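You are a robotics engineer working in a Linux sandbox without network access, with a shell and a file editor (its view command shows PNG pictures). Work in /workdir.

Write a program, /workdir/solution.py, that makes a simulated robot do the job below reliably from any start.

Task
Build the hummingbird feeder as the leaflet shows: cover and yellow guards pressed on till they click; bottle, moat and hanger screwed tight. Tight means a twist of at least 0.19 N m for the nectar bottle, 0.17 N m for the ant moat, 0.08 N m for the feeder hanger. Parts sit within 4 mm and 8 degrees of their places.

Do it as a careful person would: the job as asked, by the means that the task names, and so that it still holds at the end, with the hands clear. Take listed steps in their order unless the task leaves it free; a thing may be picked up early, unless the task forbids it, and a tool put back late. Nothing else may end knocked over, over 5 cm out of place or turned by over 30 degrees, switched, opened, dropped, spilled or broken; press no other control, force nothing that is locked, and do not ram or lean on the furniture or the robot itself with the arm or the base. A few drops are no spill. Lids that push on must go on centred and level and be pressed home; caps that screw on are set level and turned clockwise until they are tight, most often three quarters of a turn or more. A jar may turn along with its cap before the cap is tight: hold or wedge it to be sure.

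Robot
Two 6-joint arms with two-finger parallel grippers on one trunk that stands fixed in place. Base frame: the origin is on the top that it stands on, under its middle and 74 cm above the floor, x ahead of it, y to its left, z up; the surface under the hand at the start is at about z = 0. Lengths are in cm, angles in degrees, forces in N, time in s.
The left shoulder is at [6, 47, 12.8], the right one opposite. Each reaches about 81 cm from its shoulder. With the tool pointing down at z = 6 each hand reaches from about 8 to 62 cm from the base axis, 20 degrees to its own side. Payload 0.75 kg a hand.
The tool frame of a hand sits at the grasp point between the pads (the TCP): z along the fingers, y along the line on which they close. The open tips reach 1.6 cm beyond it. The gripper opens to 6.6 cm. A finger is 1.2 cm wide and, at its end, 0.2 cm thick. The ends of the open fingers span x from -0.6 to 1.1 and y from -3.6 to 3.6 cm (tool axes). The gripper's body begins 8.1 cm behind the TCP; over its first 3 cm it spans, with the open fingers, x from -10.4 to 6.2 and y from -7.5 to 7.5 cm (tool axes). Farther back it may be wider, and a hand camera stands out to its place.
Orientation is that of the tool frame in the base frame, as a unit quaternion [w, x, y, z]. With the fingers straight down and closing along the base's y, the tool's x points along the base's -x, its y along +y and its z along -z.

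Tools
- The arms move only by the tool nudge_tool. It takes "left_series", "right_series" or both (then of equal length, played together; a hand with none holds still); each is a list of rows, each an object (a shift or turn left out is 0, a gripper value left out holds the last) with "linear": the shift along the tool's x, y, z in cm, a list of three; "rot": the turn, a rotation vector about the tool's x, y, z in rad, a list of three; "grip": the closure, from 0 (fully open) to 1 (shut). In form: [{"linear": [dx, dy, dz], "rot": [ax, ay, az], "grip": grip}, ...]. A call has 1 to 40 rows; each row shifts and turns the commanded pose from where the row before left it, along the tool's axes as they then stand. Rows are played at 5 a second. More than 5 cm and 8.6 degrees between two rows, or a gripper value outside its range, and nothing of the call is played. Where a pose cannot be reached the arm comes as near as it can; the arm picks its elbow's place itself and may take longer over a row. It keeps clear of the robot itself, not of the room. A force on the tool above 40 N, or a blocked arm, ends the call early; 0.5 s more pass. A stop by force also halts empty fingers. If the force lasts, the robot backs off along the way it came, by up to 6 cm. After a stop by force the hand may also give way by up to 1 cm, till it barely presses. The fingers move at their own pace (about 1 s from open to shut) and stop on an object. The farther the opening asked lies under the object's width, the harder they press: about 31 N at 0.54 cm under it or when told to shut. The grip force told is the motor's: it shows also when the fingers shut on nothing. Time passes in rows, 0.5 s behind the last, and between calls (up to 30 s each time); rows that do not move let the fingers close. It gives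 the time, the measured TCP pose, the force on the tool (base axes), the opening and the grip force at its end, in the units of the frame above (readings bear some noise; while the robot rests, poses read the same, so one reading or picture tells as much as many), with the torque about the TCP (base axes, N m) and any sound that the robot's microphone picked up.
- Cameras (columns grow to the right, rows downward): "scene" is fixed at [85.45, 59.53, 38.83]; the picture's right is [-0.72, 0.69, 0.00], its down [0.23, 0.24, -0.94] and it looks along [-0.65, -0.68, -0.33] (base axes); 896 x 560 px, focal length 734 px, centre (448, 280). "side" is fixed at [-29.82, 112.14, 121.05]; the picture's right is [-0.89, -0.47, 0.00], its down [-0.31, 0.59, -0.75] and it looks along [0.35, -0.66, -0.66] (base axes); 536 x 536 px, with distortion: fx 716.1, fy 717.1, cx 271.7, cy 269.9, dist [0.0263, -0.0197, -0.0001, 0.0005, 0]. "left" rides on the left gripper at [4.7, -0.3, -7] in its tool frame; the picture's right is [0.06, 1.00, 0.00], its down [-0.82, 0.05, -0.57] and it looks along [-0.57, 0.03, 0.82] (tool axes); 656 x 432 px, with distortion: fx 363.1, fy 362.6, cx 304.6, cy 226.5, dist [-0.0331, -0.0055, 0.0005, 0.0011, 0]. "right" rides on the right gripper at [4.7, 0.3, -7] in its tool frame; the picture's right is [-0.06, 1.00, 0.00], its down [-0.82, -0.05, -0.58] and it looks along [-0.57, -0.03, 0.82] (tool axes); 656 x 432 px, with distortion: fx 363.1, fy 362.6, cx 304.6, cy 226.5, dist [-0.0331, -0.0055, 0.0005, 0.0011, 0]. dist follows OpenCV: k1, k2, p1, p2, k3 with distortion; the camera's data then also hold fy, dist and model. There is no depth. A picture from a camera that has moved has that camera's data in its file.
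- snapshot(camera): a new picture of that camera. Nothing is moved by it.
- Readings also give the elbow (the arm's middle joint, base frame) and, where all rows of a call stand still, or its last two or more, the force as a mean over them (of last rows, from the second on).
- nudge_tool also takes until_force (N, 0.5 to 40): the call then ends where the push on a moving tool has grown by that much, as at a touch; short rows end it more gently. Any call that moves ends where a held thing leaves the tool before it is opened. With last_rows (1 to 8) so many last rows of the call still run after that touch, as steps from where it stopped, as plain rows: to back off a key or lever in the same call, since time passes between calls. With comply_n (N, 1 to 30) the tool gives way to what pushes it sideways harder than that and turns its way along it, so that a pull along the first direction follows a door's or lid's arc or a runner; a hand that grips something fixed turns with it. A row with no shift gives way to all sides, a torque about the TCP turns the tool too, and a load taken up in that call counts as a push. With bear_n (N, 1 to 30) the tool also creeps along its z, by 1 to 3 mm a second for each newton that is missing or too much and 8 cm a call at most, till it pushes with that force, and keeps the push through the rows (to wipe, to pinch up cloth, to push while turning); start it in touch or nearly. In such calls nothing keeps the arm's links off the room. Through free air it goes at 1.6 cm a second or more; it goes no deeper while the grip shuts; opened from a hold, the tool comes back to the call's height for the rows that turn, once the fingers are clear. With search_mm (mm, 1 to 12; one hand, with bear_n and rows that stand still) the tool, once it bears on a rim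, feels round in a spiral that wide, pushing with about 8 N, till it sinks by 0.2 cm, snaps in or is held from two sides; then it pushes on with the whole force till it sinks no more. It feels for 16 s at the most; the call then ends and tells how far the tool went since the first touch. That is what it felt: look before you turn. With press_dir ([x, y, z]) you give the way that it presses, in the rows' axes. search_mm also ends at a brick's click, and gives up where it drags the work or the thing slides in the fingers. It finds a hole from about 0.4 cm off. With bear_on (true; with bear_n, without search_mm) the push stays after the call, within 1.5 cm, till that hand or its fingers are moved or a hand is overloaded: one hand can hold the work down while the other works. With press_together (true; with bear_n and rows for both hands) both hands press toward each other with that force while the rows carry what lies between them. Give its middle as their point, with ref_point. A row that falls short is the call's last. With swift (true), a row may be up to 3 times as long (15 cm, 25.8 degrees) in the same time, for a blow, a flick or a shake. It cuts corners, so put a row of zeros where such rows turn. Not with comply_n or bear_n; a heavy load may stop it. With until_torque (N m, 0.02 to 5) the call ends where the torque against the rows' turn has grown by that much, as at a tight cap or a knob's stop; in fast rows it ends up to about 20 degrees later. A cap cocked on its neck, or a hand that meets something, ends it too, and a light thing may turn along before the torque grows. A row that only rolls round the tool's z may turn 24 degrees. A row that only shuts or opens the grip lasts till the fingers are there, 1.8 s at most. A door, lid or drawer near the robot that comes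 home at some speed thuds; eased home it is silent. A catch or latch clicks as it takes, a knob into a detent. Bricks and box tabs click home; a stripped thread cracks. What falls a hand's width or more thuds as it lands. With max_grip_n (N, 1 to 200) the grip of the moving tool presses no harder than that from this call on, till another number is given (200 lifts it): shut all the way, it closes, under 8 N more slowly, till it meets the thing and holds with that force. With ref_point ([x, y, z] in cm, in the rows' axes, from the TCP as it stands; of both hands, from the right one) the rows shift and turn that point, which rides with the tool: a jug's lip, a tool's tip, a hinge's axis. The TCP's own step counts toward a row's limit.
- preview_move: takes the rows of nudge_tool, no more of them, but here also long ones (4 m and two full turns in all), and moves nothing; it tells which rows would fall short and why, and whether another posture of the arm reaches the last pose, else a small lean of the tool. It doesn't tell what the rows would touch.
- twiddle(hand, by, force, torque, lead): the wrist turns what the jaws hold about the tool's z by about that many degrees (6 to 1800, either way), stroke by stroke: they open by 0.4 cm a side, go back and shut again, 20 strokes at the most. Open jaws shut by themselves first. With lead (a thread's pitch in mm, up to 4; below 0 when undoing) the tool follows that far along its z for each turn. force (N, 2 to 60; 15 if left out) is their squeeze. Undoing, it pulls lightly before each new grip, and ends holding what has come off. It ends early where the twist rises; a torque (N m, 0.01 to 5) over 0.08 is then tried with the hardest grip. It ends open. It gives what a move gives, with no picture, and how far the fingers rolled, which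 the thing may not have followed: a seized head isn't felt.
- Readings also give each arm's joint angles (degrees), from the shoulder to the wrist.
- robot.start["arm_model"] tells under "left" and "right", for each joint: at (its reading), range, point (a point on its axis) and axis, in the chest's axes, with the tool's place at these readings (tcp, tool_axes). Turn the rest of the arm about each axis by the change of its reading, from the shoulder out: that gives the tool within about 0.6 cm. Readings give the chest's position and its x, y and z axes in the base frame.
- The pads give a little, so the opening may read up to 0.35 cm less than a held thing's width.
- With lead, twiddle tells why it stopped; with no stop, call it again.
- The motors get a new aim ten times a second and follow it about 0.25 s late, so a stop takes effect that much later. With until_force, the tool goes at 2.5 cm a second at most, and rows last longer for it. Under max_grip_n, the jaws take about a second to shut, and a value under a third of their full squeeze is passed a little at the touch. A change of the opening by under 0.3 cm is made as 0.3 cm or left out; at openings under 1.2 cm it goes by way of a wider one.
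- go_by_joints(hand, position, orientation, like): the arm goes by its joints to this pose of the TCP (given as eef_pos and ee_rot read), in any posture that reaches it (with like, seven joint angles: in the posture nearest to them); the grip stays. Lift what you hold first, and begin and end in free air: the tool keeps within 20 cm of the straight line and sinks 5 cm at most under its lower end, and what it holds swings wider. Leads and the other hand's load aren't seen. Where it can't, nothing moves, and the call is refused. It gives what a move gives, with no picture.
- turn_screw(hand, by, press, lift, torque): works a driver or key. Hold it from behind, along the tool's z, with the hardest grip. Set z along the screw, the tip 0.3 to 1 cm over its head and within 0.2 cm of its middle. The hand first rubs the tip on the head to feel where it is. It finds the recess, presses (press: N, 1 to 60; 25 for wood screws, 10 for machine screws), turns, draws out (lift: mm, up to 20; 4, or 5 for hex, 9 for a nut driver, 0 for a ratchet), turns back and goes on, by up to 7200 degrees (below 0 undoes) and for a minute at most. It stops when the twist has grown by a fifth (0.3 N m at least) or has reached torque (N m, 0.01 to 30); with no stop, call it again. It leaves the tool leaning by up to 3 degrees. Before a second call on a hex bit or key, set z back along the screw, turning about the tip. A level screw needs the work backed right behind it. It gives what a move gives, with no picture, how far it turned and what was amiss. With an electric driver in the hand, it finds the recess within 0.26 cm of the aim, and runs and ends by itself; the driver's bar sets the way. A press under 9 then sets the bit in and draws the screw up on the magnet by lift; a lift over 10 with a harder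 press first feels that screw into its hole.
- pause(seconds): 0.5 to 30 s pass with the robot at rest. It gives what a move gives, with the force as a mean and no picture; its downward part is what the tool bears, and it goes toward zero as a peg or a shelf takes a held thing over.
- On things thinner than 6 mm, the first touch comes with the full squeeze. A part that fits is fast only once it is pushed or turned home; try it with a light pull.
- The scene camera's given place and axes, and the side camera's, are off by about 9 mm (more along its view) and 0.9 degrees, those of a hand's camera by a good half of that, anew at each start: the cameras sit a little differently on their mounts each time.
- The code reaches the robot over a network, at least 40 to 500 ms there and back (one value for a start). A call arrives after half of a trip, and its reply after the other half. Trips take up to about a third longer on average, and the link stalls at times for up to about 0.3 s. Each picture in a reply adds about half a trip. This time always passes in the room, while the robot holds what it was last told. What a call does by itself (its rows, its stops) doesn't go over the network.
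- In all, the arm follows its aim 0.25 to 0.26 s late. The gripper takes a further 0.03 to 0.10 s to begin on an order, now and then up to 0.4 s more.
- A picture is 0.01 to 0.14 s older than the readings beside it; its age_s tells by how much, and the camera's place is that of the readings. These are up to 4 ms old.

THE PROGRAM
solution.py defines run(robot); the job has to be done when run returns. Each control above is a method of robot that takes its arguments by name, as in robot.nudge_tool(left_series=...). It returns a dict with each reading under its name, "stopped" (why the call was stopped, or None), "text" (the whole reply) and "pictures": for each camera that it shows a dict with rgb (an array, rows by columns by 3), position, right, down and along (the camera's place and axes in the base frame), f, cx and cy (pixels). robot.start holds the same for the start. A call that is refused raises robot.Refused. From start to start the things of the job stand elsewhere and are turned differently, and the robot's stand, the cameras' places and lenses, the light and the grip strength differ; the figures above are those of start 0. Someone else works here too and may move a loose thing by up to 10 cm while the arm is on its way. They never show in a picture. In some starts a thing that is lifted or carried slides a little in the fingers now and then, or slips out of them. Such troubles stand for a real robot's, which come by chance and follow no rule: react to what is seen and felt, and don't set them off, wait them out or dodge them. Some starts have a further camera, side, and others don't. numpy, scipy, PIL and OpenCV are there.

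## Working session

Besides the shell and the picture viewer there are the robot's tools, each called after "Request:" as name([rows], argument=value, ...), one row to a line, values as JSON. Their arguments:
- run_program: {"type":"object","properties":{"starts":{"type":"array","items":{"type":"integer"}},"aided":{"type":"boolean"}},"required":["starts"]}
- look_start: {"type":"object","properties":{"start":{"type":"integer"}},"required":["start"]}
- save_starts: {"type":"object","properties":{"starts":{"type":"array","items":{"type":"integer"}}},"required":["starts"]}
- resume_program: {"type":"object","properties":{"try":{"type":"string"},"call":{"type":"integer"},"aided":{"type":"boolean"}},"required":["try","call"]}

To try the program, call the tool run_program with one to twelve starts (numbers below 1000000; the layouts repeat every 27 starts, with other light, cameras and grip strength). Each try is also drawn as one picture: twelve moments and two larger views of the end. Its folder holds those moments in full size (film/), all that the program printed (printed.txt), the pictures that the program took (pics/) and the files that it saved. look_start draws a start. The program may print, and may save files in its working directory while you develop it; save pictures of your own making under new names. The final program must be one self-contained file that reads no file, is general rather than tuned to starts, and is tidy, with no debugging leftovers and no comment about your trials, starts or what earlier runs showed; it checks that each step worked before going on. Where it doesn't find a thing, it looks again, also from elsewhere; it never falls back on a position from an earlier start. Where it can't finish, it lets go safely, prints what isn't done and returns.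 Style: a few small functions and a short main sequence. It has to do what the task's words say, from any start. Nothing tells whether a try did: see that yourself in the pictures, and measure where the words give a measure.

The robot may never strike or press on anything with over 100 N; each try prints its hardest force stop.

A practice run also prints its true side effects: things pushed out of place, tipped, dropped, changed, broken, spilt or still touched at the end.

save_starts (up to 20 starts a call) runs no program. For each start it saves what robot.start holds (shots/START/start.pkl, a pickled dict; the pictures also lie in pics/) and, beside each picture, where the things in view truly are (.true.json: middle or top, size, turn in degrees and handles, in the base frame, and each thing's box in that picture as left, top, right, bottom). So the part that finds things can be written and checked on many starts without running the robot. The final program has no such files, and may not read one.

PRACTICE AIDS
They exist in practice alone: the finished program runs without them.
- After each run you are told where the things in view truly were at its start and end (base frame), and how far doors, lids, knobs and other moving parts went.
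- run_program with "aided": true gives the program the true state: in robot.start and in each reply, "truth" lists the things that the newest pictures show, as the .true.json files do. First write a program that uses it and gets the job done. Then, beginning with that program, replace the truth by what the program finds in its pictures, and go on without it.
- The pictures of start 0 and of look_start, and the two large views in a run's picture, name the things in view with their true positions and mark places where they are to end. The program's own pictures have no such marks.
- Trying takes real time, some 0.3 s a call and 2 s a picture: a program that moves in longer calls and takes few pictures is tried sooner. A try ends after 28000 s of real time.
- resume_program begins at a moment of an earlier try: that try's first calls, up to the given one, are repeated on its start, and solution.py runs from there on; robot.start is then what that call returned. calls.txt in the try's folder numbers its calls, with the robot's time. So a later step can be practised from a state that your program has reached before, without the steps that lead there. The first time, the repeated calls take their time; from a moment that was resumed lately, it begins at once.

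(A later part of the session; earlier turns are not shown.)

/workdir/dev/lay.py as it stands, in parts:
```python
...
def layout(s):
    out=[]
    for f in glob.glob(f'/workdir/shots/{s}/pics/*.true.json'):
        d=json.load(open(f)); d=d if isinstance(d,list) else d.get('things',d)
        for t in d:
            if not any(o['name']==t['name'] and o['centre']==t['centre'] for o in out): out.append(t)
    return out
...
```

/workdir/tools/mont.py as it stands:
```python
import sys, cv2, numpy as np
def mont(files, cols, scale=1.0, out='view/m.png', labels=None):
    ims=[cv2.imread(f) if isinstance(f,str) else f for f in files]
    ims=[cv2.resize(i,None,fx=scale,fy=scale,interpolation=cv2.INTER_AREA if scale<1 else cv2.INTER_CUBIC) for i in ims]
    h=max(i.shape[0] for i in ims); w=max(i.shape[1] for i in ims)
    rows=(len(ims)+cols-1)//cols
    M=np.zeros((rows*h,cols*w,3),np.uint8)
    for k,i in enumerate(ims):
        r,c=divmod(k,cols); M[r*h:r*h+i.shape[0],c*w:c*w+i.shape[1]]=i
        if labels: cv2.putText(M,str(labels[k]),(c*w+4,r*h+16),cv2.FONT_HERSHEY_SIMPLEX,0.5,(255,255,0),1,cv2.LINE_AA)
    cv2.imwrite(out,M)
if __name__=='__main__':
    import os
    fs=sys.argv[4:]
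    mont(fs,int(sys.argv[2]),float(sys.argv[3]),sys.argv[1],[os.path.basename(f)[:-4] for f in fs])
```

```bash
cd /workdir; cat src/c_view.py src/e_tour.py src/f_fit.py src/g_parts.py
```

```text
# ---------------------------------------------------------------- pictures

class View:
    """A hand camera's picture, with the place it was truly taken from."""

    def __init__(self, picture, arm):
        self.arm, self.q, self.gap, self.rgb = arm, arm.joints(), arm.read("finger_gap"), picture["rgb"]
        self.K = np.array([[picture["f"], 0, picture["cx"]], [0, picture.get("fy", picture["f"]), picture["cy"]], [0, 0, 1]])
        self.dist = np.array(picture.get("dist", np.zeros(5)), float)
        self.told = shift(picture["position"])
        self.told[:3, :3] = Rotation.from_matrix(np.c_[picture["right"], picture["down"], picture["along"]]).as_matrix()
        self.known_edges = {}
        self.locate()

    def place(self, errors):
        return self.arm.correction(self.q, errors) @ self.told @ frame(errors[6:12])

    def locate(self):
        self.T = self.place(self.arm.errors)
        self.eye = self.T[:3, 3]

    def pixels(self, points):
        c = ((points - self.eye) @ self.T[:3, :3]).astype(np.float32)
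        depth = np.maximum(c[..., 2], 0.1)
        x, y = c[..., 0] / depth, c[..., 1] / depth
        r2 = np.minimum(x * x + y * y, 2.0)
        k1, k2, p1, p2, k3 = self.dist.tolist()
        (fx, _, cx), (_, fy, cy), _ = self.K.tolist()
        gain = 1 + r2 * (k1 + r2 * (k2 + r2 * k3)) + 2 * np.clip(p1 * y + p2 * x, -0.01, 0.01)
        return np.stack([fx * (x * gain + p2 * r2) + cx, fy * (y * gain + p1 * r2) + cy], -1).clip(-5e3, 5e3)

    def rays(self, pixels):
        flat = cv2.undistortPoints(np.asarray(pixels, float).reshape(-1, 1, 2), self.K, self.dist)[:, 0]
        return unit(np.c_[flat, np.ones(len(flat))]) @ self.T[:3, :3].T

    def sample(self, image, points):
        """An image's values where a list or a grid of points is seen."""
        pixels = self.pixels(points).reshape(len(points), -1, 2)
        values = [cv2.remap(image, rows, None, cv2.INTER_LINEAR) for rows in np.array_split(pixels, len(points) // 30000 + 1)]
        return np.vstack(values).reshape(points.shape[:-1] + image.shape[2:])

    def wood(self):
        rgb = cv2.GaussianBlur(self.rgb, (0, 0), 1.0).astype(np.float32) + 1
        a, b = np.log(rgb[..., 0] / rgb[..., 1]), np.log(rgb[..., 1] / rgb[..., 2])
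        mask = (rgb[..., 1] > 45) & (a > 0.05) & (a < 0.42) & (b > 0.18) & (b < 0.85)
        return cv2.erode(mask.astype(np.uint8), np.ones((7, 7), np.uint8))

    @cached_property
    def clear(self):
        """1 where the hand's own fingers are not in the way."""
        mask = np.ones(self.rgb.shape[:2], np.uint8)
        for side in (-1, 1):
            corners = self.pixels(carry(self.arm.tool_at(self.q), finger_corners(self.gap, side)))
            cv2.fillConvexPoly(mask, cv2.convexHull(corners.astype(np.int32)), 0)
        return cv2.erode(mask, np.ones((9, 9), np.uint8), borderValue=0)

    @cached_property
    def colours(self):
        """For each colour, how much of it the pixels have; 128 is where it begins."""
        r, g, b = cv2.split(cv2.GaussianBlur(self.rgb.astype(np.float32), (0, 0), 0.6) * self.arm.cast.astype(np.float32))
        red = (r - g - np.abs(g - b)) / (np.abs(r - np.minimum(g, b)) + 25)
        white = np.minimum(b, g) / (np.maximum(r, g) + 12)
        milky = cv2.morphologyEx(white, cv2.MORPH_CLOSE, np.ones((7, 7), np.uint8))
        flush = cv2.GaussianBlur((r - g) / (r + g + 20), (0, 0), 0.6)
        stripe = cv2.morphologyEx(flush, cv2.MORPH_TOPHAT, np.ones((9, 9), np.uint8)) * (milky > 0.58) - 0.03
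        levels = {"red": red - 0.36, "yellow": (np.minimum(g, r) - b) / (g + b + 20) - 0.3 * np.maximum(red, 0) - 0.43,
                  "green": (g - np.maximum(r, b)) / (g + r + 20) - 0.05, "white": white - 0.66, "milky": milky - 0.63,
                  "stripe": 3 * stripe, "striped": cv2.blur(np.float32(stripe > 0), (25, 25)) - 0.08,
                  "board": cv2.blur(red, (5, 5))}
        return {name: np.clip(128 + 250 * level, 0, 255).astype(np.uint8) for name, level in levels.items()}

    def edges(self, colour):
        """Rays along the outlines of a colour."""
        if colour not in self.known_edges:
            level, found = self.colours[colour] - 127.5, []
            for a, b, step in ((level[:, :-1], level[:, 1:], (1, 0)), (level[:-1], level[1:], (0, 1))):
                i, j = np.nonzero((a * b < 0) & (self.clear[:a.shape[0], :a.shape[1]] > 0))
                found.append(np.c_[j, i] + (a[i, j] / (a[i, j] - b[i, j]))[:, None] * step)
            self.known_edges[colour] = self.rays(np.vstack(found + [(0, 0)]))
        return self.known_edges[colour]

    def share(self, colour, points):
        """How many of the points are in sight, and how many of them show the colour."""
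        seen = self.sample(self.clear, points) > 0
        return seen, seen & (self.sample(self.colours[colour], points) > 127)


def table_grid(corner, size, step, height=0.0):
    x, y = np.meshgrid(corner[0] + step * np.arange(size[0]), corner[1] + step * np.arange(size[1]), indexing="ij")
    return np.stack([x, y, np.full(x.shape, height)], -1).astype(np.float32)
# ---------------------------------------------------------------- looking round

# Where the left hand looks from, and the right one in mirror image: x, y, z, lean, yaw, bank.
TOUR = [(25, 41, 19, -28, -25, 0), (39, 37, 19, -8, 10, 0), (39, 20, 19, -5, 20, 0), (32, 8, 19, 5, 35, 0),
        (24, 4, 19, 10, -70, 0), (15, 19, 20, -15, -15, 0), (23, 24, 19, -22, 15, 15), (27, 16, 19, 0, 110, -20),
        (33, 8, 19, 35, 160, 0), (37, 34, 19, 10, 165, 0), (28, 22, 19, 10, -130, 15), (27, 30, 19, -5, -60, -20),
        (27, 36, 20, -10, 35, 0)]
PARK = (24, 46, 24)


def park(arm):
    arm.swing(arm.solve(arm.leaning(np.multiply(PARK, (1, arm.side, 1)))))


def look_round(arms):
    views = []
    park(arms[1])
    for arm in arms:
        for x, y, z, *angles in TOUR:
            arm.swing(arm.solve(arm.leaning((x, arm.side * y, z), *angles)))
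            arm.call("pause", seconds=0.5)
            views.append(arm.look())
        park(arm)
    return views
# ---------------------------------------------------------------- fitting shapes to pictures

def trust(view, place):
    return 1 / (1 + (length(place - view.eye) / 20) ** 2)


def rays_near(views, colour, middle, radius, most):
    """Eyes and rays of a colour's outlines that pass through a ball, each weighted by its length of outline."""
    found = [np.zeros((0, 7))]
    for view in views:
        rays, way = view.edges(colour), middle - view.eye
        rays = rays[(length(np.cross(rays, way)) < radius) & (rays @ way > 0)]
        stride = len(rays) // most + 1
        rays, weight = rays[::stride], stride * trust(view, middle) * length(way) / view.K[0, 0] / 1.3
        found.append(np.c_[np.tile(view.eye, (len(rays), 1)), rays, np.full(len(rays), weight)])
    return np.split(np.vstack(found), [3, 6], axis=1)


def fit(kind, views, guess, spread, reach=0.6, pivot=None, most=200):
    """The pose near `guess` at which a part fits the outlines of its colours, and how well it does (0 to about 1).

    `spread` is how far the guess may be off, as a shift and a turn of the frame `pivot`.
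    """
    middle = middle_of(kind, guess)
    pivot = shift(middle) if pivot is None else pivot
    bundles = [(shape, *rays_near(views, colour, middle, kind.shape.radius + reach, most))
               for colour, shape in kind.looks.items()]
    x, stiffness = np.zeros(6), np.diag(1.0 / np.square(spread))
    for width in np.geomspace(reach, 0.16, int(5 + 4 * reach)).tolist() + [0.16] * 2:
        moved = pivot @ frame(x)
        T = moved @ inv(pivot) @ guess
        H, pull, outline = stiffness.copy(), -stiffness @ x, 0.0
        for shape, eyes, rays, weights in bundles:
            own_rays = rays @ T[:3, :3]
            points, off = shape.graze(carry(inv(T), eyes), own_rays, width)
            normal = shape.slope(points)
            normal = unit(normal - own_rays * (normal * own_rays).sum(1, keepdims=True) + 1e-9) @ T[:3, :3].T
            lever = np.radians(np.cross(carry(T, points) - moved[:3, 3], normal))
            J = np.c_[normal @ pivot[:3, :3], lever @ pivot[:3, :3]]
            w = weights[:, 0] * np.maximum(1 - (off / width) ** 2, 0) ** 2
            H, pull, outline = H + 400 * (J.T * w) @ J, pull + 400 * J.T @ (w * off), outline + w.sum()
        x = x + np.linalg.solve(H, pull)
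    T = pivot @ frame(x) @ inv(pivot) @ guess
    seen, shown = showing(kind, views, T)
    return T, shown / (seen + 0.01) * outline / (kind.outline * (seen + 0.02))


def showing(kind, views, T):
    """How much of a part at T is in sight, and how much shows its colour, summed over the views."""
    points = carry(T, kind.shape.inside)
    return sum((trust(view, T[:3, 3]) * np.mean(view.share(kind.colour, points), axis=1) for view in views), np.zeros(2))
# ---------------------------------------------------------------- the feeder's parts

class Kind:
    """A sort of part. Its frame lies under its middle, with z up as it stands in the finished feeder."""

    def __init__(self, name, looks, outline, period, rests, grip, count=1):
        self.name, self.count = name, count
        self.looks = looks              # the shape that each of its colours has
        self.colour, self.shape = next(iter(looks.items()))
        self.outline = outline          # about how long its outlines are
        self.period = period            # the turn after which it looks the same; 0 if it is round
        self.rests = rests              # the tilts at which it can lie
        self.grip = grip                # where the pads go: distance from the axis, height, width


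BASIN = Kind("basin", {"red": Shape(tube(0, 6.5, 0, 0.6, 0.2), tube(5.4, 5.7, 0, 3.0, 0.1))}, 38, 0, [0], (5.55, 2.2, 0.3))
RING = Kind("perch ring", {"green": Shape(
    tube(5.83, 6.34, 0, 1.5, 0.08), tube(8.0, 8.59, 0.47, 1.03, 0.26),
    *[tube(0, 0.22, -1, 1, 0, at @ shift(0.75 * Z) @ turn(Y, 90)) for at in around(4, 7.2)])}, 140, 90, [0], (6.08, 1.1, 0.5))
NOZZLES = around(4, 5.02, 45)
COVER = Kind("cover", {"red": Shape(
    tube(0, 6.79, 0.47, 1.12, 0.18), tube(0, 5.3, 0, 1), tube(1.28, 1.9, 1, 3.0),
    *[tube(0, 0.4, 1, 3.25, 0.3, at) for at in NOZZLES])}, 38, 90, [0], (0, 2.2, 3.8))
FLOWER = Kind("flower", {"white": Shape(
    tube(0.46, 0.85, 0, 1.1, 0.05), *[tube(0, 0.62, 0.85, 1.45, 0.08, at) for at in around(6, 1.08)])},
    11, 60, [0, 49, 180], (0, 1.15, 2.6), 4)
GUARD = Kind("bee guard", {"yellow": Shape(tube(0, 0.76, 0, 1.25, 0.05), tube(0, 0.76, 0.3, 1.6, 0.5))},
             5.5, 0, [0, 90, 180], (0, 1.0, 1.6), 4)
STRIPES = 5.07 + 1.565 * np.arange(4)
BOTTLE = Kind("nectar bottle", {
    "milky": Shape(tube(0, 2.68, 2.6, 12.05, 1.8), tube(0, 1.22, 0, 4, 0.1), tube(0, 0.05, 11, 13.4)),
    "stripe": Shape(*[tube(2.62, 2.78, z - 0.08, z + 0.08, 0.08) for z in STRIPES]),
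    "red": Shape(tube(0, 0.4, 12.2, 13.4, 0.1))}, 70, 0, [0, 57, 68, 79, 90], (0, 8.0, 5.4))
MOAT = Kind("ant moat", {"red": Shape(tube(0, 2.61, 0, 2.7, 0.15), tube(0, 0.4, 2, 4.02, 0.1))},
            17, 0, [0, 90, 155], (0, 1.6, 5.2))
HANGER = Kind("hanger", {"green": Shape(
    tube(0, 1.07, 0, 1.7, 0.1), tube(0.88, 1.4, -0.27, 0.27, 0.2, shift(3.03 * Z) @ turn(X, 90)))},
    17, 180, [0, 90], (0, 1.0, 2.2))
KINDS = [BASIN, RING, COVER, FLOWER, GUARD, BOTTLE, MOAT, HANGER]

POST = Shape(tube(0, 4.5, 0, 3.8), tube(0, 3.6, 0, 11.5), tube(0, 2.0, 0, 70, 0, shift(11 * Z) @ turn(Y, -9)))
PLINTH = Shape(tube(0, 10.6, -1, 1.2), tube(0, 7.0, 0, 19))
BOARDS = [((13, 25), Shape(*[tube(0, 0.45, 0, 1.5, 0, shift((3.5, y, 0))) for y in (-9.9, -3.3, 3.3, 9.9)])),
          ((8, 23), Shape(tube(0, 2.1, 0, 2.3, 0, shift(-7.5 * Y))))]


def middle_of(kind, T):
    return T[..., :3, :3] @ kind.shape.middle + T[..., :3, 3]


def lowest(kind, T):
    """The height of a part's lowest point."""
    return carry(T, kind.shape.skin)[..., 2].min(-1)


def standing_on(kind, T, height):
    return shift(np.multiply.outer(height - lowest(kind, T), Z)) @ T
```

```bash
cd /workdir; cat src/h_find.py; cat dev/devlib.py; cat solution.py; cat dev/ov.py; cat dev/findtest.py
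```

```text
# ---------------------------------------------------------------- finding parts

MAP_CORNER, MAP_SIZE, MAP_STEP = np.array([-2.0, -56.0]), (220, 374), 0.3


def votes(views, colour, height):
    """A map of the table: at each place, the share of the views that show a colour at that height."""
    grid = table_grid(MAP_CORNER, MAP_SIZE, MAP_STEP, height)
    seen, hits = np.zeros((2, *MAP_SIZE), np.float32)
    for view in views:
        weight = 1 / (1 + (((grid - view.eye.astype(np.float32)) ** 2).sum(-1) / 35 ** 2) ** 2)
        in_sight, coloured = view.share(colour, grid)
        seen, hits = seen + weight * in_sight, hits + weight * coloured
    return hits / (seen + 0.03)


def rectangle_in(share, size):
    """The frame of the rectangle that stands out best in a map."""
    span = MAP_STEP * np.arange(-int(max(size) / MAP_STEP / 2) - 8, int(max(size) / MAP_STEP / 2) + 9)
    grid, found = np.stack(np.meshgrid(span, span, indexing="ij"), -1), []
    for angle in range(-20, 21):
        out = (np.abs(grid @ turn(Z, angle)[:2, :2]) - np.divide(size, 2)).max(-1)
        score = cv2.filter2D(share, -1, contrast(out < 0, (out > 0) & (out < 1.0)), borderType=cv2.BORDER_CONSTANT)
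        found.append((score.max(), angle, *np.unravel_index(score.argmax(), score.shape)))
    _, angle, *cell = max(found)
    return shift([*(MAP_CORNER + MAP_STEP * np.array(cell)), 0]) @ turn(Z, angle)


def contrast(inside, outside, weight=1.0):
    return (inside / inside.sum() - weight * outside / outside.sum()).astype(np.float32)


def find_fixtures(views):
    """What stands on the table besides the parts, as (shape, frame)."""
    leaflet = rectangle_in(votes(views, "white", 0.6), (4, 42)) @ shift(-2.5 * X)
    fixtures = [(Box((0, -21.3, -25), (16, 21.3, 31)), leaflet @ turn(Y, 30)), (POST, np.eye(4))]
    fixtures += [(PLINTH, view.arm.shoulder @ shift(-view.arm.shoulder[2, 3] * Z)) for view in (views[0], views[-1])]
    grid = table_grid(MAP_CORNER, MAP_SIZE, MAP_STEP)
    brown = votes(views, "board", 0.7) * (1 - votes(views, "red", 1.0)) * (grid[..., 0] < leaflet[0, 3])
    for (depth, width), studs in BOARDS:
        board, T = Box((-depth / 2, -width / 2, -1), (depth / 2, width / 2, 0.7)), rectangle_in(brown, (depth, width))
        brown = brown * (board.distance(carry(inv(T), grid)) > 0.3)
        fixtures += [(board, T), (studs, T)]
    return fixtures


def likely_places(kind, views, heights):
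    """Places, best first, where a blot of the part's colour and size stands out."""
    radius = 6.4 if kind is RING else kind.shape.high[0] * (1.3 if kind is HANGER else 1)
    span = MAP_STEP * np.arange(-int(radius / MAP_STEP) - 5, int(radius / MAP_STEP) + 6)
    out = np.hypot(span, span[:, None]) - radius
    pattern = contrast((out < 0) & (out > (-0.7 if kind is RING else -9)), (out > 0.3) & (out < 1.2), 0.4 if kind is BOTTLE else 1)
    found = []
    for height in heights:
        score = cv2.filter2D(votes(views, "striped" if kind is BOTTLE else kind.colour, height), -1, pattern)
        peaks = np.argwhere((score > 0.25) & (score == cv2.dilate(score, np.ones((7, 7)))))
        found += [(score[i, j], *(MAP_CORNER + MAP_STEP * np.array([i, j])), height) for i, j in peaks]
    places = []
    for _, *place in sorted(found, reverse=True):
        if all(length(np.subtract(place, other)) > radius + 1 for other in places):
            places.append(np.array(place))
    return places


def resting_poses(kind, place, floor):
    """Ways in which a part may lie with its middle over a place."""
    poses = []
    for tilt in kind.rests:
        upright = tilt % 180 == 0
        rolls = np.arange(0, kind.period or 1, min(kind.period / 3, 45) or 1)
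        poses += [turn(Z, heading) @ turn(Y, tilt) @ turn(Z, roll)
                  for heading in ([0] if upright else range(0, 360, 12 if kind is BOTTLE else 60))
                  for roll in (rolls if upright else rolls[::2])]
    return standing_on(kind, shift(place) @ np.array(poses) @ shift(-kind.shape.middle), floor)


def striped_poses(views, poses):
    """Of the bottle's poses, shifted about, those whose stripes and stud fall best on the pictures'."""
    poses = (shift(box_points((-4, -4, 0), (4, 4, 0), 0.5))[:, None] @ poses).reshape(-1, 4, 4).astype(np.float32)
    axis, score = poses[:, None, :3, 2], np.zeros(len(poses))
    middles, arc = poses[:, None, :3, 3] + np.float32(STRIPES)[:, None] * axis, np.radians(np.float32([-50, -17, 17, 50]))
    for view in views[:4]:
        across = unit(np.cross(axis, np.float32(view.eye) - middles))
        out = np.cross(across, axis)[:, :, None] * np.cos(arc)[:, None] + across[:, :, None] * np.sin(arc)[:, None]
        for colour, points in (("stripe", middles[:, :, None] + 2.7 * out), ("red", poses[:, None, :3, 3] + 12.9 * axis)):
            mask = np.float32(view.colours[colour] > 127) * view.clear
            near = np.clip(cv2.GaussianBlur(mask, (0, 0), 3) - cv2.GaussianBlur(mask, (0, 0), 10), -0.1, 0.2)
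            score += view.sample(near, points.reshape(len(poses), -1, 3)).mean(1) * (1 if colour == "stripe" else 0.2)
    best = []
    while len(best) < 6:
        best.append(poses[score.argmax()].astype(float))
        score[length(poses[:, :3, 3] - best[-1][:3, 3]) < 1.5] = -np.inf
    return best


def resting_fit(kind, views, guess, reach=0.6, most=200, rise=1.0):
    """Fits a part that lies still; one that stands upright is taken to stay so."""
    tilt = 0.001 if abs(guess[2, 2]) > 0.9999 else 15
    return fit(kind, views, guess, (2, 2, rise, tilt, tilt, 30), reach, most=most)


def levelled(kind, T):
    """The pose turned about the part's middle till it stands exactly upright, or upside down."""
    axis, pivot = np.cross(T[:3, 2], np.sign(T[2, 2]) * Z), shift(middle_of(kind, T))
    return pivot @ spin(np.degrees(np.arcsin(length(axis))) * unit(axis + 1e-12)) @ inv(pivot) @ T


def bore_seen(views, T):
    """Above 0 if a guard at T has its dark bore at the lower end, below 0 if it is the other way up."""
    total = 0.0
    for view in views:
        facing = unit(view.eye - middle_of(GUARD, T)) @ T[:3, 2]
        rings = [carry(T, around(12, r)[:, :3, 3] + (1.6 if facing > 0 else 0) * Z) for r in (0.17, 0.3, 0.66)]
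        if view.sample(view.clear, rings[2]).all():
            inner, middle, rim = [view.sample(view.rgb[..., 1], ring).mean() + 5 for ring in rings]
            total += trust(view, T[:3, 3]) * facing ** 3 * np.log((inner + middle) / 2 / rim / 0.75)
    return total


def nozzles_lined_up(views, T, span=45.0):
    """The cover's pose, turned about its axis to where the pictures show the nozzles' outlines."""
    poses = T @ turn(Z, np.arange(-span, span, 0.25))
    score = np.zeros(len(poses))
    angles = np.radians(np.r_[np.linspace(0, 180, 9), [180] * 5, np.linspace(180, 360, 5), [0] * 5])[:, None]
    heights = np.r_[[2.85] * 9, np.linspace(2.6, 1.4, 5), [1.2] * 5, np.linspace(1.4, 2.6, 5)][:, None]
    feet = (poses[:, None] @ NOZZLES)[:, :, None, :3, 3]
    for view in views:
        way = unit(feet + 2 * T[:3, 2] - view.eye)
        across = unit(np.cross(way, T[:3, 2]))
        out = np.cos(angles) * across + np.sin(angles) * np.cross(across, way)
        tone = np.log(cv2.GaussianBlur(view.rgb, (0, 0), 0.6).astype(np.float32) + 15)
        inner, outer = [(feet + heights * T[:3, 2] + r * out).reshape(len(poses), -1, 3) for r in (0.33, 0.47)]
        step = np.minimum(length(view.sample(tone, inner) - view.sample(tone, outer)), 0.4)
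        seen = view.sample(view.clear, outer)
        score += trust(view, T[:3, 3]) * (seen * (step - np.median(step[seen > 0]) if seen.any() else 0)).mean(1)
    return poses[np.convolve(score, np.hanning(9), "same").argmax()]


def spokes_lined_up(views, T):
    """The ring's pose, turned about its axis to where the pictures show its spokes."""
    poses = T @ turn(Z, np.arange(-45, 45))
    points = carry(poses, np.vstack([around(4, r)[:, :3, 3] + 0.75 * Z for r in (6.9, 7.2, 7.5)]))
    seen, green = np.sum([view.share("green", points) for view in views], axis=(0, 3))
    return poses[np.convolve(green / (seen + 1), np.hanning(7), "same").argmax()]


def pose_at(kind, views, place, floors):
    """The way in which a part lies near a place on one of these floors, and how well that fits."""
    views = sorted((v for v in views if v.share(kind.colour, place[None])[0][0]), key=lambda v: length(v.eye - place))[:6]
    guesses = np.vstack([resting_poses(kind, place, floor) for floor in floors])
    guesses = striped_poses(views, guesses) if kind is BOTTLE else guesses
    fits = [resting_fit(kind, views, T, 1.2 if kind.shape.radius > 6 and kind is not BOTTLE else 0.7, 30, 0.1) for T in guesses]
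    final = []
    for T, _ in sorted(fits, key=lambda pair: -pair[1])[:4]:
        floor = min(floors, key=lambda height: abs(height - lowest(kind, T)))
        if abs(T[2, 2]) > 0.92:
            final.append(resting_fit(kind, views, standing_on(kind, levelled(kind, T), floor), 0.4, rise=0.02))
        else:
            T, quality = resting_fit(kind, views, T, 0.4)
            final.append((T, quality * (0.9 if -0.3 < lowest(kind, T) - floor < 0.8 else 0.6)))
    T, quality = max(final, key=lambda pair: pair[1])
    if kind is GUARD and bore_seen(views, T) < 0:
        T, quality = resting_fit(kind, views, T @ shift(1.6 * Z) @ turn(X, 180), 0.4, rise=0.02)
    return {COVER: nozzles_lined_up, RING: spokes_lined_up}.get(kind, lambda _, T: T)(views, T), quality
import numpy as np, pickle, os, time, sys
np.set_printoptions(precision=2,suppress=True,linewidth=220)
_T0=time.time()
LOGFILE=[None]
def log(*a):
    s=' '.join((f'{x:.2f}' if isinstance(x,(float,np.floating)) else str(x)) for x in a)
    if LOGFILE[0]: open(LOGFILE[0],'a').write(s+'\n')
    else: print(s)
class Rec:
    """wraps the robot: logs every call; can be pickled without the robot"""
    def __init__(s,robot): s._r=robot; s.start=robot.start; s.Refused=robot.Refused; s.n=0; s.truth=robot.start.get('truth'); LOGFILE[0]=os.path.abspath('log.txt')
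    def __getstate__(s): return {}
    def __setstate__(s,d): pass
    def __getattr__(s,k):
        if k.startswith('_'): raise AttributeError(k)
        f=getattr(s._r,k)
        def g(**a):
            try: r=f(**a)
            except s._r.Refused as e:
                log('   REFUSED',k,e); raise
            s.n+=1; s.truth=r.get('truth') or s.truth
            extra=[l for l in r['text'].split('\n') if not l.startswith(('left','right','chest','time_s','taken'))]
            open('calls_full.txt','a').write(f'--- {s.n} {k} {str(a)[:600]}\n{r["text"]}\n')
            if extra and k!='snapshot' or r['stopped']: log(f'   [{s.n} {k}]',r['stopped'] or '','|',' | '.join(extra))
            return r
        return g
def load(*names):
    g={'log':log,'__name__':'sol'}
    import types; m=types.ModuleType('sol'); m.__dict__.update(g); sys.modules['sol']=m
    import glob
    for f in sorted(glob.glob('/workdir/src/[a-z]_*.py')):
        exec(compile(open(f).read(),f,'exec'),m.__dict__)
    return m
import sys; sys.path.insert(0,'/workdir/dev')
import devlib, pickle, time, numpy as np
from devlib import log
S=devlib.load()
from sol import *
def run(robot):
    robot=devlib.Rec(robot); truth=robot.start.get('truth'); reading=dict(robot.start)
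    arms=[Arm(robot,n,reading) for n in ('left','right')]
    views=look_round(arms)
    print(calibrate(arms,views,5.0),calibrate(arms,views,0.8),robot.n)
    reading.pop('pictures',None)
    pickle.dump(dict(arms=arms,views=views,truth=truth,end=robot.truth),open('tour.pkl','wb'))
import sys,pickle,time; sys.path.insert(0,'/workdir/dev'); sys.path.insert(0,'/workdir/tools')
import devlib; S=devlib.load()
from sol import *
from mont import mont
def crop(v,c,half,out=480,draw=None,gain=1.0,img=None):
    c=np.array(c,float); p=v.pixels(c); d=length(c-v.eye); r=363*half/d*1.1
    s=out/(2*r); M=np.array([[s,0,out/2-s*p[0]],[0,s,out/2-s*p[1]]])
    im=cv2.warpAffine(v.rgb[...,::-1] if img is None else img,M,(out,out),flags=cv2.INTER_CUBIC)
    if gain!=1: im=np.clip(255*(im/255.)**(1/gain),0,255).astype(np.uint8)
    for pts,col in (draw(v) if draw else []):
        u=(v.pixels(pts)*s+M[:,2])
        for x,y in u:
            if 0<=x<out and 0<=y<out: cv2.circle(im,(int(x*16),int(y*16)),12,col,-1,cv2.LINE_AA,4)
    return im
def outline(im,v,c,half,shape,T,col=(255,255,0)):
    """draws a shape's silhouette into a crop"""
    out=im.shape[0]; c=np.array(c,float); p=v.pixels(c); r=363*half/length(c-v.eye)*1.1; s=out/(2*r); n=130
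    g=(np.stack(np.meshgrid(np.arange(n),np.arange(n)),-1).reshape(-1,2)+.5)*out/n-.5
    rays=v.rays((g-out/2)/s+p)@T[:3,:3]; eyes=np.tile(carry(inv(T),v.eye[None]),(len(rays),1))
    d=cv2.resize(shape.graze(eyes,rays,0.3)[1].reshape(n,n),(out,out)); m=(d<0).astype(np.uint8)
    im[(cv2.dilate(m,np.ones((2,2)))-m)>0]=col; return im
def circle(r,z,n=60): a=np.linspace(0,2*np.pi,n,endpoint=False); return np.c_[r*np.cos(a),r*np.sin(a),np.full(n,z)]
def fix(v): v.known_edges={}; v.gap=getattr(v,'gap',6.6); return v
def M_(s):
    D=pickle.load(open(f'/workdir/runs/006_start{s}/meas.pkl','rb'))
    for v in D['views']+[v for n,l in D['shots'].items() if n!='hand' for v in l]: fix(v)
    for a in D['arms']: a.cast=cast_of([v for v in D['views'] if v.arm is a])
    return D
def th(D,n): return [t for t in D['truth'] if t['name']==n]
import glob
def T_(s):
    D=pickle.load(open(sorted(glob.glob(f'/workdir/runs/*_start{s}/tour.pkl'))[0],'rb'))
    for a in D['arms']: a.cast=cast_of([v for v in D['views'] if v.arm is a])
    return D
TN={'basin':'feeder basin','perch ring':'perch ring','cover':'feeder cover','flower':'plastic flower','bee guard':'bee guard','nectar bottle':'nectar bottle','ant moat':'ant moat','hanger':'feeder hanger'}
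from ov import *
def gauge(D,res):
    d=[c-t for c,t in res if length(c-t)<1.5]; return np.median(d,0)
for s in map(int,sys.argv[1:]):
    D=T_(s); vs=D['views']; t=time.time(); fx=find_fixtures(vs)
    print(s,end='')
    for k in KINDS:
        t=time.time(); tr=th(D,TN[k.name]); out=[]
        pl=[p for p in likely_places(k,vs,(5,8) if k is BOTTLE else (k.shape.middle[2]+.3 if k is not HANGER else 1.3,)) if min(sh.distance(carry(inv(T),p[None]))[0] for sh,T in fx[:4])>0.5]
        for p in pl[:k.count+1]:
            T,q=pose_at(k,vs,p,(lambda d:[.7] if d<-.7 and k is not BOTTLE else [0] if d>.7 else [0,.7])(min(sh.distance(carry(inv(T),p[None]*[1,1,0]-.15*Z))[0] for sh,T in fx[4::2])-(3 if k is BOTTLE else 0))); c=middle_of(k,T); n=min(tr,key=lambda t:length(c-t['centre'])); e=length(c-n['centre'])
            if k is COVER and e<1.3: out.append('yaw%.1f'%wrap(azimuth(T[:3,0])-n['yaw'],90))
            if k is RING and e<1.3: out.append('yaw%.1f'%wrap(azimuth(T[:3,0])-n['yaw'],90))
            out.append('%.2f'%q+('(x)' if e>1.3 else '' if abs(tilt_of(T)-n['tilt'])<6 else '[TILT %.0f/%.0f]'%(tilt_of(T),n['tilt']))+('[z%.1f]'%(c[2]-n['centre'][2]) if e<1.3 and abs(c[2]-n['centre'][2])>.22 else ''))
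        print('',k.name[-5:],len(pl),*out,end=' |')
    print(flush=True)
```

View /workdir/start0/pics/000_scene.png

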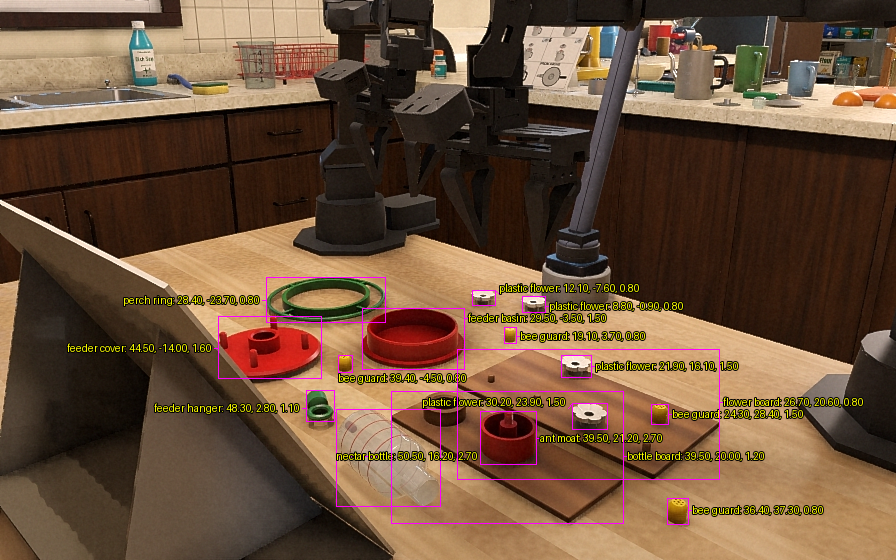

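```bash
cd /workdir; cat dev/lay.py; python3 - <<'E'
import sys; sys.path.insert(0,'dev')
from lay import layout
L=layout(0)
for t in L:
    print(t)
E
```

```text
import json,glob,numpy as np
def layout(s):
    out=[]
    for f in glob.glob(f'/workdir/shots/{s}/pics/*.true.json'):
        d=json.load(open(f)); d=d if isinstance(d,list) else d.get('things',d)
        for t in d:
            if not any(o['name']==t['name'] and o['centre']==t['centre'] for o in out): out.append(t)
    return out
if __name__=='__main__':
  for s in range(27):
    L=layout(s); g=lambda n:[t for t in L if t['name']==n]
    b=np.array(g('feeder basin')[0]['centre'][:2]); 
    near=min((np.hypot(*(np.array(t['centre'][:2])-b))-t['size'][0]/2,t['name']) for t in L if t['name'] in('plastic flower','bee guard','feeder hanger'))
    bo=g('nectar bottle')[0]; h=g('feeder hanger'); m=g('ant moat')[0]
    print(s,len(L),'basin',b,'dR %.0f dL %.0f'%(np.hypot(*(b-(6,-47))),np.hypot(*(b-(6,47)))),'near %.1f'%near[0],'bottle',bo['centre'],bo['yaw'],bo['tilt'],'hanger',h[0]['centre'][:2] if h else None,h[0]['yaw'] if h else '','moat',m['centre'][:2])
{'name': 'feeder basin', 'centre': [29.5, -3.5, 1.5], 'size': [13.0, 13.0, 3.0], 'yaw': -90.0, 'tilt': 0, 'foot_top_z': [0.0, 3.0], 'box': [264, 265, 305, 307]}
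{'name': 'perch ring', 'centre': [28.4, -23.7, 0.8], 'size': [17.2, 17.2, 1.5], 'yaw': -83.0, 'tilt': 0, 'foot_top_z': [0.0, 1.5], 'handles': [[33.2, -27.4, 1.0]], 'box': [285, 222, 350, 264]}
{'name': 'plastic flower', 'centre': [8.8, -0.9, 0.8], 'size': [3.4, 2.9, 1.5], 'yaw': -61.0, 'tilt': 0, 'foot_top_z': [0.0, 1.5], 'box': [344, 315, 359, 327]}
{'name': 'plastic flower', 'centre': [30.2, 23.9, 1.5], 'size': [3.4, 2.9, 1.5], 'yaw': -89.0, 'tilt': 0, 'foot_top_z': [0.7, 2.2], 'box': [210, 349, 226, 363]}
{'name': 'plastic flower', 'centre': [21.9, 16.1, 1.5], 'size': [3.4, 2.9, 1.5], 'yaw': 48.0, 'tilt': 0, 'foot_top_z': [0.7, 2.2], 'box': [266, 340, 276, 352]}
{'name': 'plastic flower', 'centre': [12.1, -7.6, 0.8], 'size': [3.4, 2.9, 1.5], 'yaw': 31.0, 'tilt': 0, 'foot_top_z': [0.0, 1.5], 'box': [344, 293, 357, 305]}
{'name': 'feeder cover', 'centre': [44.5, -14.0, 1.6], 'size': [13.6, 13.6, 3.2], 'yaw': -90.0, 'tilt': 0, 'foot_top_z': [0.0, 3.2], 'handles': [[44.5, -14.0, 2.2]], 'box': [229, 225, 273, 261]}
{'name': 'bee guard', 'centre': [36.4, 37.3, 0.8], 'size': [1.6, 1.6, 1.6], 'yaw': 127.0, 'tilt': 0, 'foot_top_z': [0.0, 1.6], 'box': [156, 386, 164, 396]}
{'name': 'bee guard', 'centre': [24.3, 28.4, 1.5], 'size': [1.6, 1.6, 1.6], 'yaw': -4.0, 'tilt': 0, 'foot_top_z': [0.7, 2.3], 'box': [227, 377, 235, 386]}
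{'name': 'bee guard', 'centre': [19.1, 3.7, 0.8], 'size': [1.6, 1.6, 1.6], 'yaw': 107.0, 'tilt': 0, 'foot_top_z': [0.0, 1.6], 'box': [300, 315, 306, 324]}
{'name': 'bee guard', 'centre': [39.4, -4.5, 0.8], 'size': [1.6, 1.6, 1.6], 'yaw': -81.0, 'tilt': 0, 'foot_top_z': [0.0, 1.6]}
{'name': 'nectar bottle', 'centre': [50.5, 16.2, 2.7], 'size': [5.4, 5.4, 13.4], 'yaw': -98.0, 'tilt': 90, 'foot_top_z': [0.0, 5.4], 'box': [138, 283, 182, 322]}
{'name': 'ant moat', 'centre': [39.5, 21.2, 2.7], 'size': [5.2, 5.2, 4.0], 'yaw': -90.0, 'tilt': 0, 'foot_top_z': [0.7, 4.7], 'box': [177, 321, 201, 345]}
{'name': 'feeder hanger', 'centre': [48.3, 2.8, 1.1], 'size': [2.8, 2.2, 4.4], 'yaw': 153.0, 'tilt': 90, 'foot_top_z': [0.0, 2.2], 'box': [193, 269, 208, 282]}
{'name': 'bottle board', 'centre': [39.5, 20.0, 1.2], 'size': [23.0, 8.0, 2.3], 'yaw': -90.0, 'tilt': 0, 'foot_top_z': [0.0, 2.3], 'box': [150, 298, 223, 376]}
{'name': 'flower board', 'centre': [26.7, 20.6, 0.8], 'size': [25.0, 13.0, 1.5], 'yaw': -89.0, 'tilt': 0, 'foot_top_z': [0.0, 1.5], 'box': [184, 321, 290, 407]}
```

```bash
cd /workdir; cat src/d_calib.py | head -90; tail -30 runs/007_start27/calls_full.txt | cut -c1-400; ls runs/007_start27 view
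```

```text
# ---------------------------------------------------------------- calibration on the table's grain

ERROR_SPREAD = np.array([2, 1, 1, 3, 2, 3, .5, .5, 1.2, .5, .5, .5, .2, .2, .2, .4, .4, .1])


def grain_spots(view, step=0.1, half=9):
    """Specks of the wood grain: their places on the table, their looks, and their rays in the camera."""
    corner = view.eye[:2] + 10 * view.T[:2, 2] - 25
    grid = table_grid(corner, (500, 500), step)
    grey = view.sample(np.log(cv2.cvtColor(view.rgb, cv2.COLOR_RGB2GRAY).astype(np.float32) + 8), grid)
    mask = view.sample(view.wood(), grid).astype(np.float32) * (length(grid - view.eye) ** 2 < 65 * view.eye[2])
    mask = mask.astype(np.float32)

    def smooth(sigma):
        return cv2.GaussianBlur(grey * mask, (0, 0), sigma) / (cv2.GaussianBlur(mask, (0, 0), sigma) + 1e-4)

    grain = (smooth(1.0) - smooth(4.0)) * mask
    soft = cv2.GaussianBlur(grain, (0, 0), 1.0)
    xx, yy, xy = [cv2.Sobel(soft, -1, *order) for order in ((2, 0), (0, 2), (1, 1))]
    peak = xx * yy - xy * xy
    found = (peak == cv2.dilate(peak, np.ones((5, 5)))) & (peak > np.maximum(0.13 * (xx + yy) ** 2, 1e-5))
    found &= (cv2.blur(mask, (2 * half + 1,) * 2) > 0.9) & (cv2.erode(mask, np.ones((9, 9))) > 0)
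    i, j = np.nonzero(found[half:-half, half:-half]) + np.array([[half], [half]])
    around = np.arange(-half, half + 1, 2)
    looks = (grain - cv2.blur(grain, (21, 1)))[i[:, None, None] + around[:, None], j[:, None, None] + around]
    looks = looks.reshape(len(i), len(around) ** 2)
    finer = [0.5 * (a - b) / (a + b - 2 * peak[i, j] - 1e-12)
             for a, b in ((peak[i - 1, j], peak[i + 1, j]), (peak[i, j - 1], peak[i, j + 1]))]
    spots = grid[i, j] + step * np.c_[finer[0], finer[1], np.zeros(len(i))]
    return spots[:, :2], unit(looks - looks.mean(1, keepdims=True)), (spots - view.eye) @ view.T[:3, :3]


def same_spots(a, b, reach):
    """Rays to the specks that two views share."""
    if min(len(a[0]), len(b[0])) < 12:
        return None
    a, b = [[column[cKDTree(other[0]).query(own[0])[0] < reach] for column in own] for own, other in ((a, b), (b, a))]
    if min(len(a[0]), len(b[0])) < 12:
        return None
    likeness = np.where(cdist(a[0], b[0]) < reach, a[1] @ b[1].T, -1)
    j = likeness.argmax(1)
    i = np.flatnonzero((likeness.max(1) > 0.6) & (likeness.argmax(0)[j] == np.arange(len(j))))
    if len(i) < 12:
        return None
    agree = cv2.findHomography(a[0][i], b[0][j[i]], cv2.RANSAC, 0.15)[1]
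    i = i[agree.ravel() > 0] if agree is not None else i[:0]
    if len(i) < 12:
        return None
    i = i[np.linspace(0, len(i) - 1, min(len(i), 80)).astype(int)]
    return a[2][i], b[2][j[i]]


def calibrate(arms, views, reach):
    """Fits the arms' errors so that all views agree on where the grain lies. Returns the misfit in pixels."""
    spots = [grain_spots(view) for view in views]
    pairs = [(m, n, same_spots(spots[m], spots[n], reach)) for m in range(len(views)) for n in range(m)]
    pairs = [pair for pair in pairs if pair[2]]
    if len(pairs) < len(views):
        return np.inf
    first, second = [np.concatenate([[pair[k]] * len(pair[2][0]) for pair in pairs]) for k in (0, 1)]
    rays_a, rays_b = [np.vstack([pair[2][k] for pair in pairs]) for k in (0, 1)]
    spread = np.tile(ERROR_SPREAD, 2)

    def misfit(x):
        T = np.array([view.place(x.reshape(2, -1)[arms.index(view.arm)]) for view in views])
        ray = np.einsum("nij,nj->ni", T[first, :3, :3], rays_a)
        spot = T[first, :3, 3] - ray * (T[first, 2, 3] / ray[:, 2])[:, None]
        seen = np.einsum("nji,nj->ni", T[second, :3, :3], spot - T[second, :3, 3])
        return views[0].K[0, 0] * (seen[:, :2] / seen[:, 2:] - rays_b[:, :2] / rays_b[:, 2:])

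    def residuals(x):
        off = misfit(x)
        return np.r_[(off / (1 + length(off)[:, None] ** 2) ** 0.25).ravel(), x / spread]

    x = least_squares(residuals, np.concatenate([arm.errors for arm in arms]), x_scale=spread, max_nfev=15).x
    for arm, errors in zip(arms, x.reshape(2, -1)):
        arm.errors = errors
    for view in views:
        view.locate()
    log('calib', len(pairs), len(first), np.median(length(misfit(x))), x.reshape(2, -1))  # DEV
    return np.median(length(misfit(x)))


def cast_of(views):
    """Colour gains that give the table its usual colour."""
    wood = np.vstack([view.rgb[view.wood() > 0][::20] for view in views]).astype(float)
    return [1.24, 1.0, 0.67] / np.median(wood / wood[:, 1:2], axis=0)
right_mean force: [1.77, 0.46, 0.47]
right_moment: [0.03, 0.03, 0.02]
right_finger_gap: 6.59
right_gripper_force: 0.2
right_joint angles: [27.5, -16.0, 0.0, 113.1, 0.2, 93.1, 34.9]
right_elbow: [3.68, -48.2, 43.32]
chest position: [-0.01, -0.0, 12.81]
chest axes: [[1.0, 0.0, 0.0], [0.0, 1.0, 0.0], [0.0, 0.0, 1.0]]
--- 80 snapshot {'camera': 'right'}
taken
--- 81 go_by_joints {'hand': 'right', 'position': [23.920412622252435, -46.119314223262045, 24.227791164089048], 'orientation': [0.0041282050996159, -0.028464396125010626, 0.9995855565357238, -0.0012046746703594559], 'like': [3.1780681486638223, -34.02717924735805, 0.0, 118.34690144979675, 1.2531697148449253e-33, 95.68027779756129, 0.0]}
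time_s: 83.9
left_eef_pos: [23.85, 46.03, 23.88]
left_ee_rot: [-0.002, 0.029, 1.0, -0.002]
left_ft_force: [0.3, 0.5, -0.1]
left_moment: [0.0, -0.02, 0.02]
left_finger_gap: 6.59
left_gripper_force: 0.1
left_joint angles: [3.0, -34.2, 0.0, 118.7, 0.2, 95.7, -0.3]
left_elbow: [-5.91, 47.62, 41.01]
right_eef_pos: [24.03, -45.95, 24.01]
right_ee_rot: [-0.003, -0.029, 1.0, -0.001]
right_ft_force: [1.7, -0.4, 1.8]
right_moment: [0.03, 0.01, -0.03]
right_finger_gap: 6.59
right_gripper_force: 0.1
right_joint angles: [3.5, -33.7, 0.0, 118.2, -0.1, 95.9, 0.0]
right_elbow: [-5.71, -47.68, 41.12]
chest position: [-0.01, -0.0, 12.81]
chest axes: [[1.0, 0.0, 0.0], [0.0, 1.0, 0.0], [0.0, 0.0, 1.0]]
runs/007_start27:
calls.txt
calls_full.txt
film
film.png
log.txt
pics
printed.txt
solution.py
tour.pkl

view:
m.png
m2.png
scenes0.png
scenes1.png
side0.png
```

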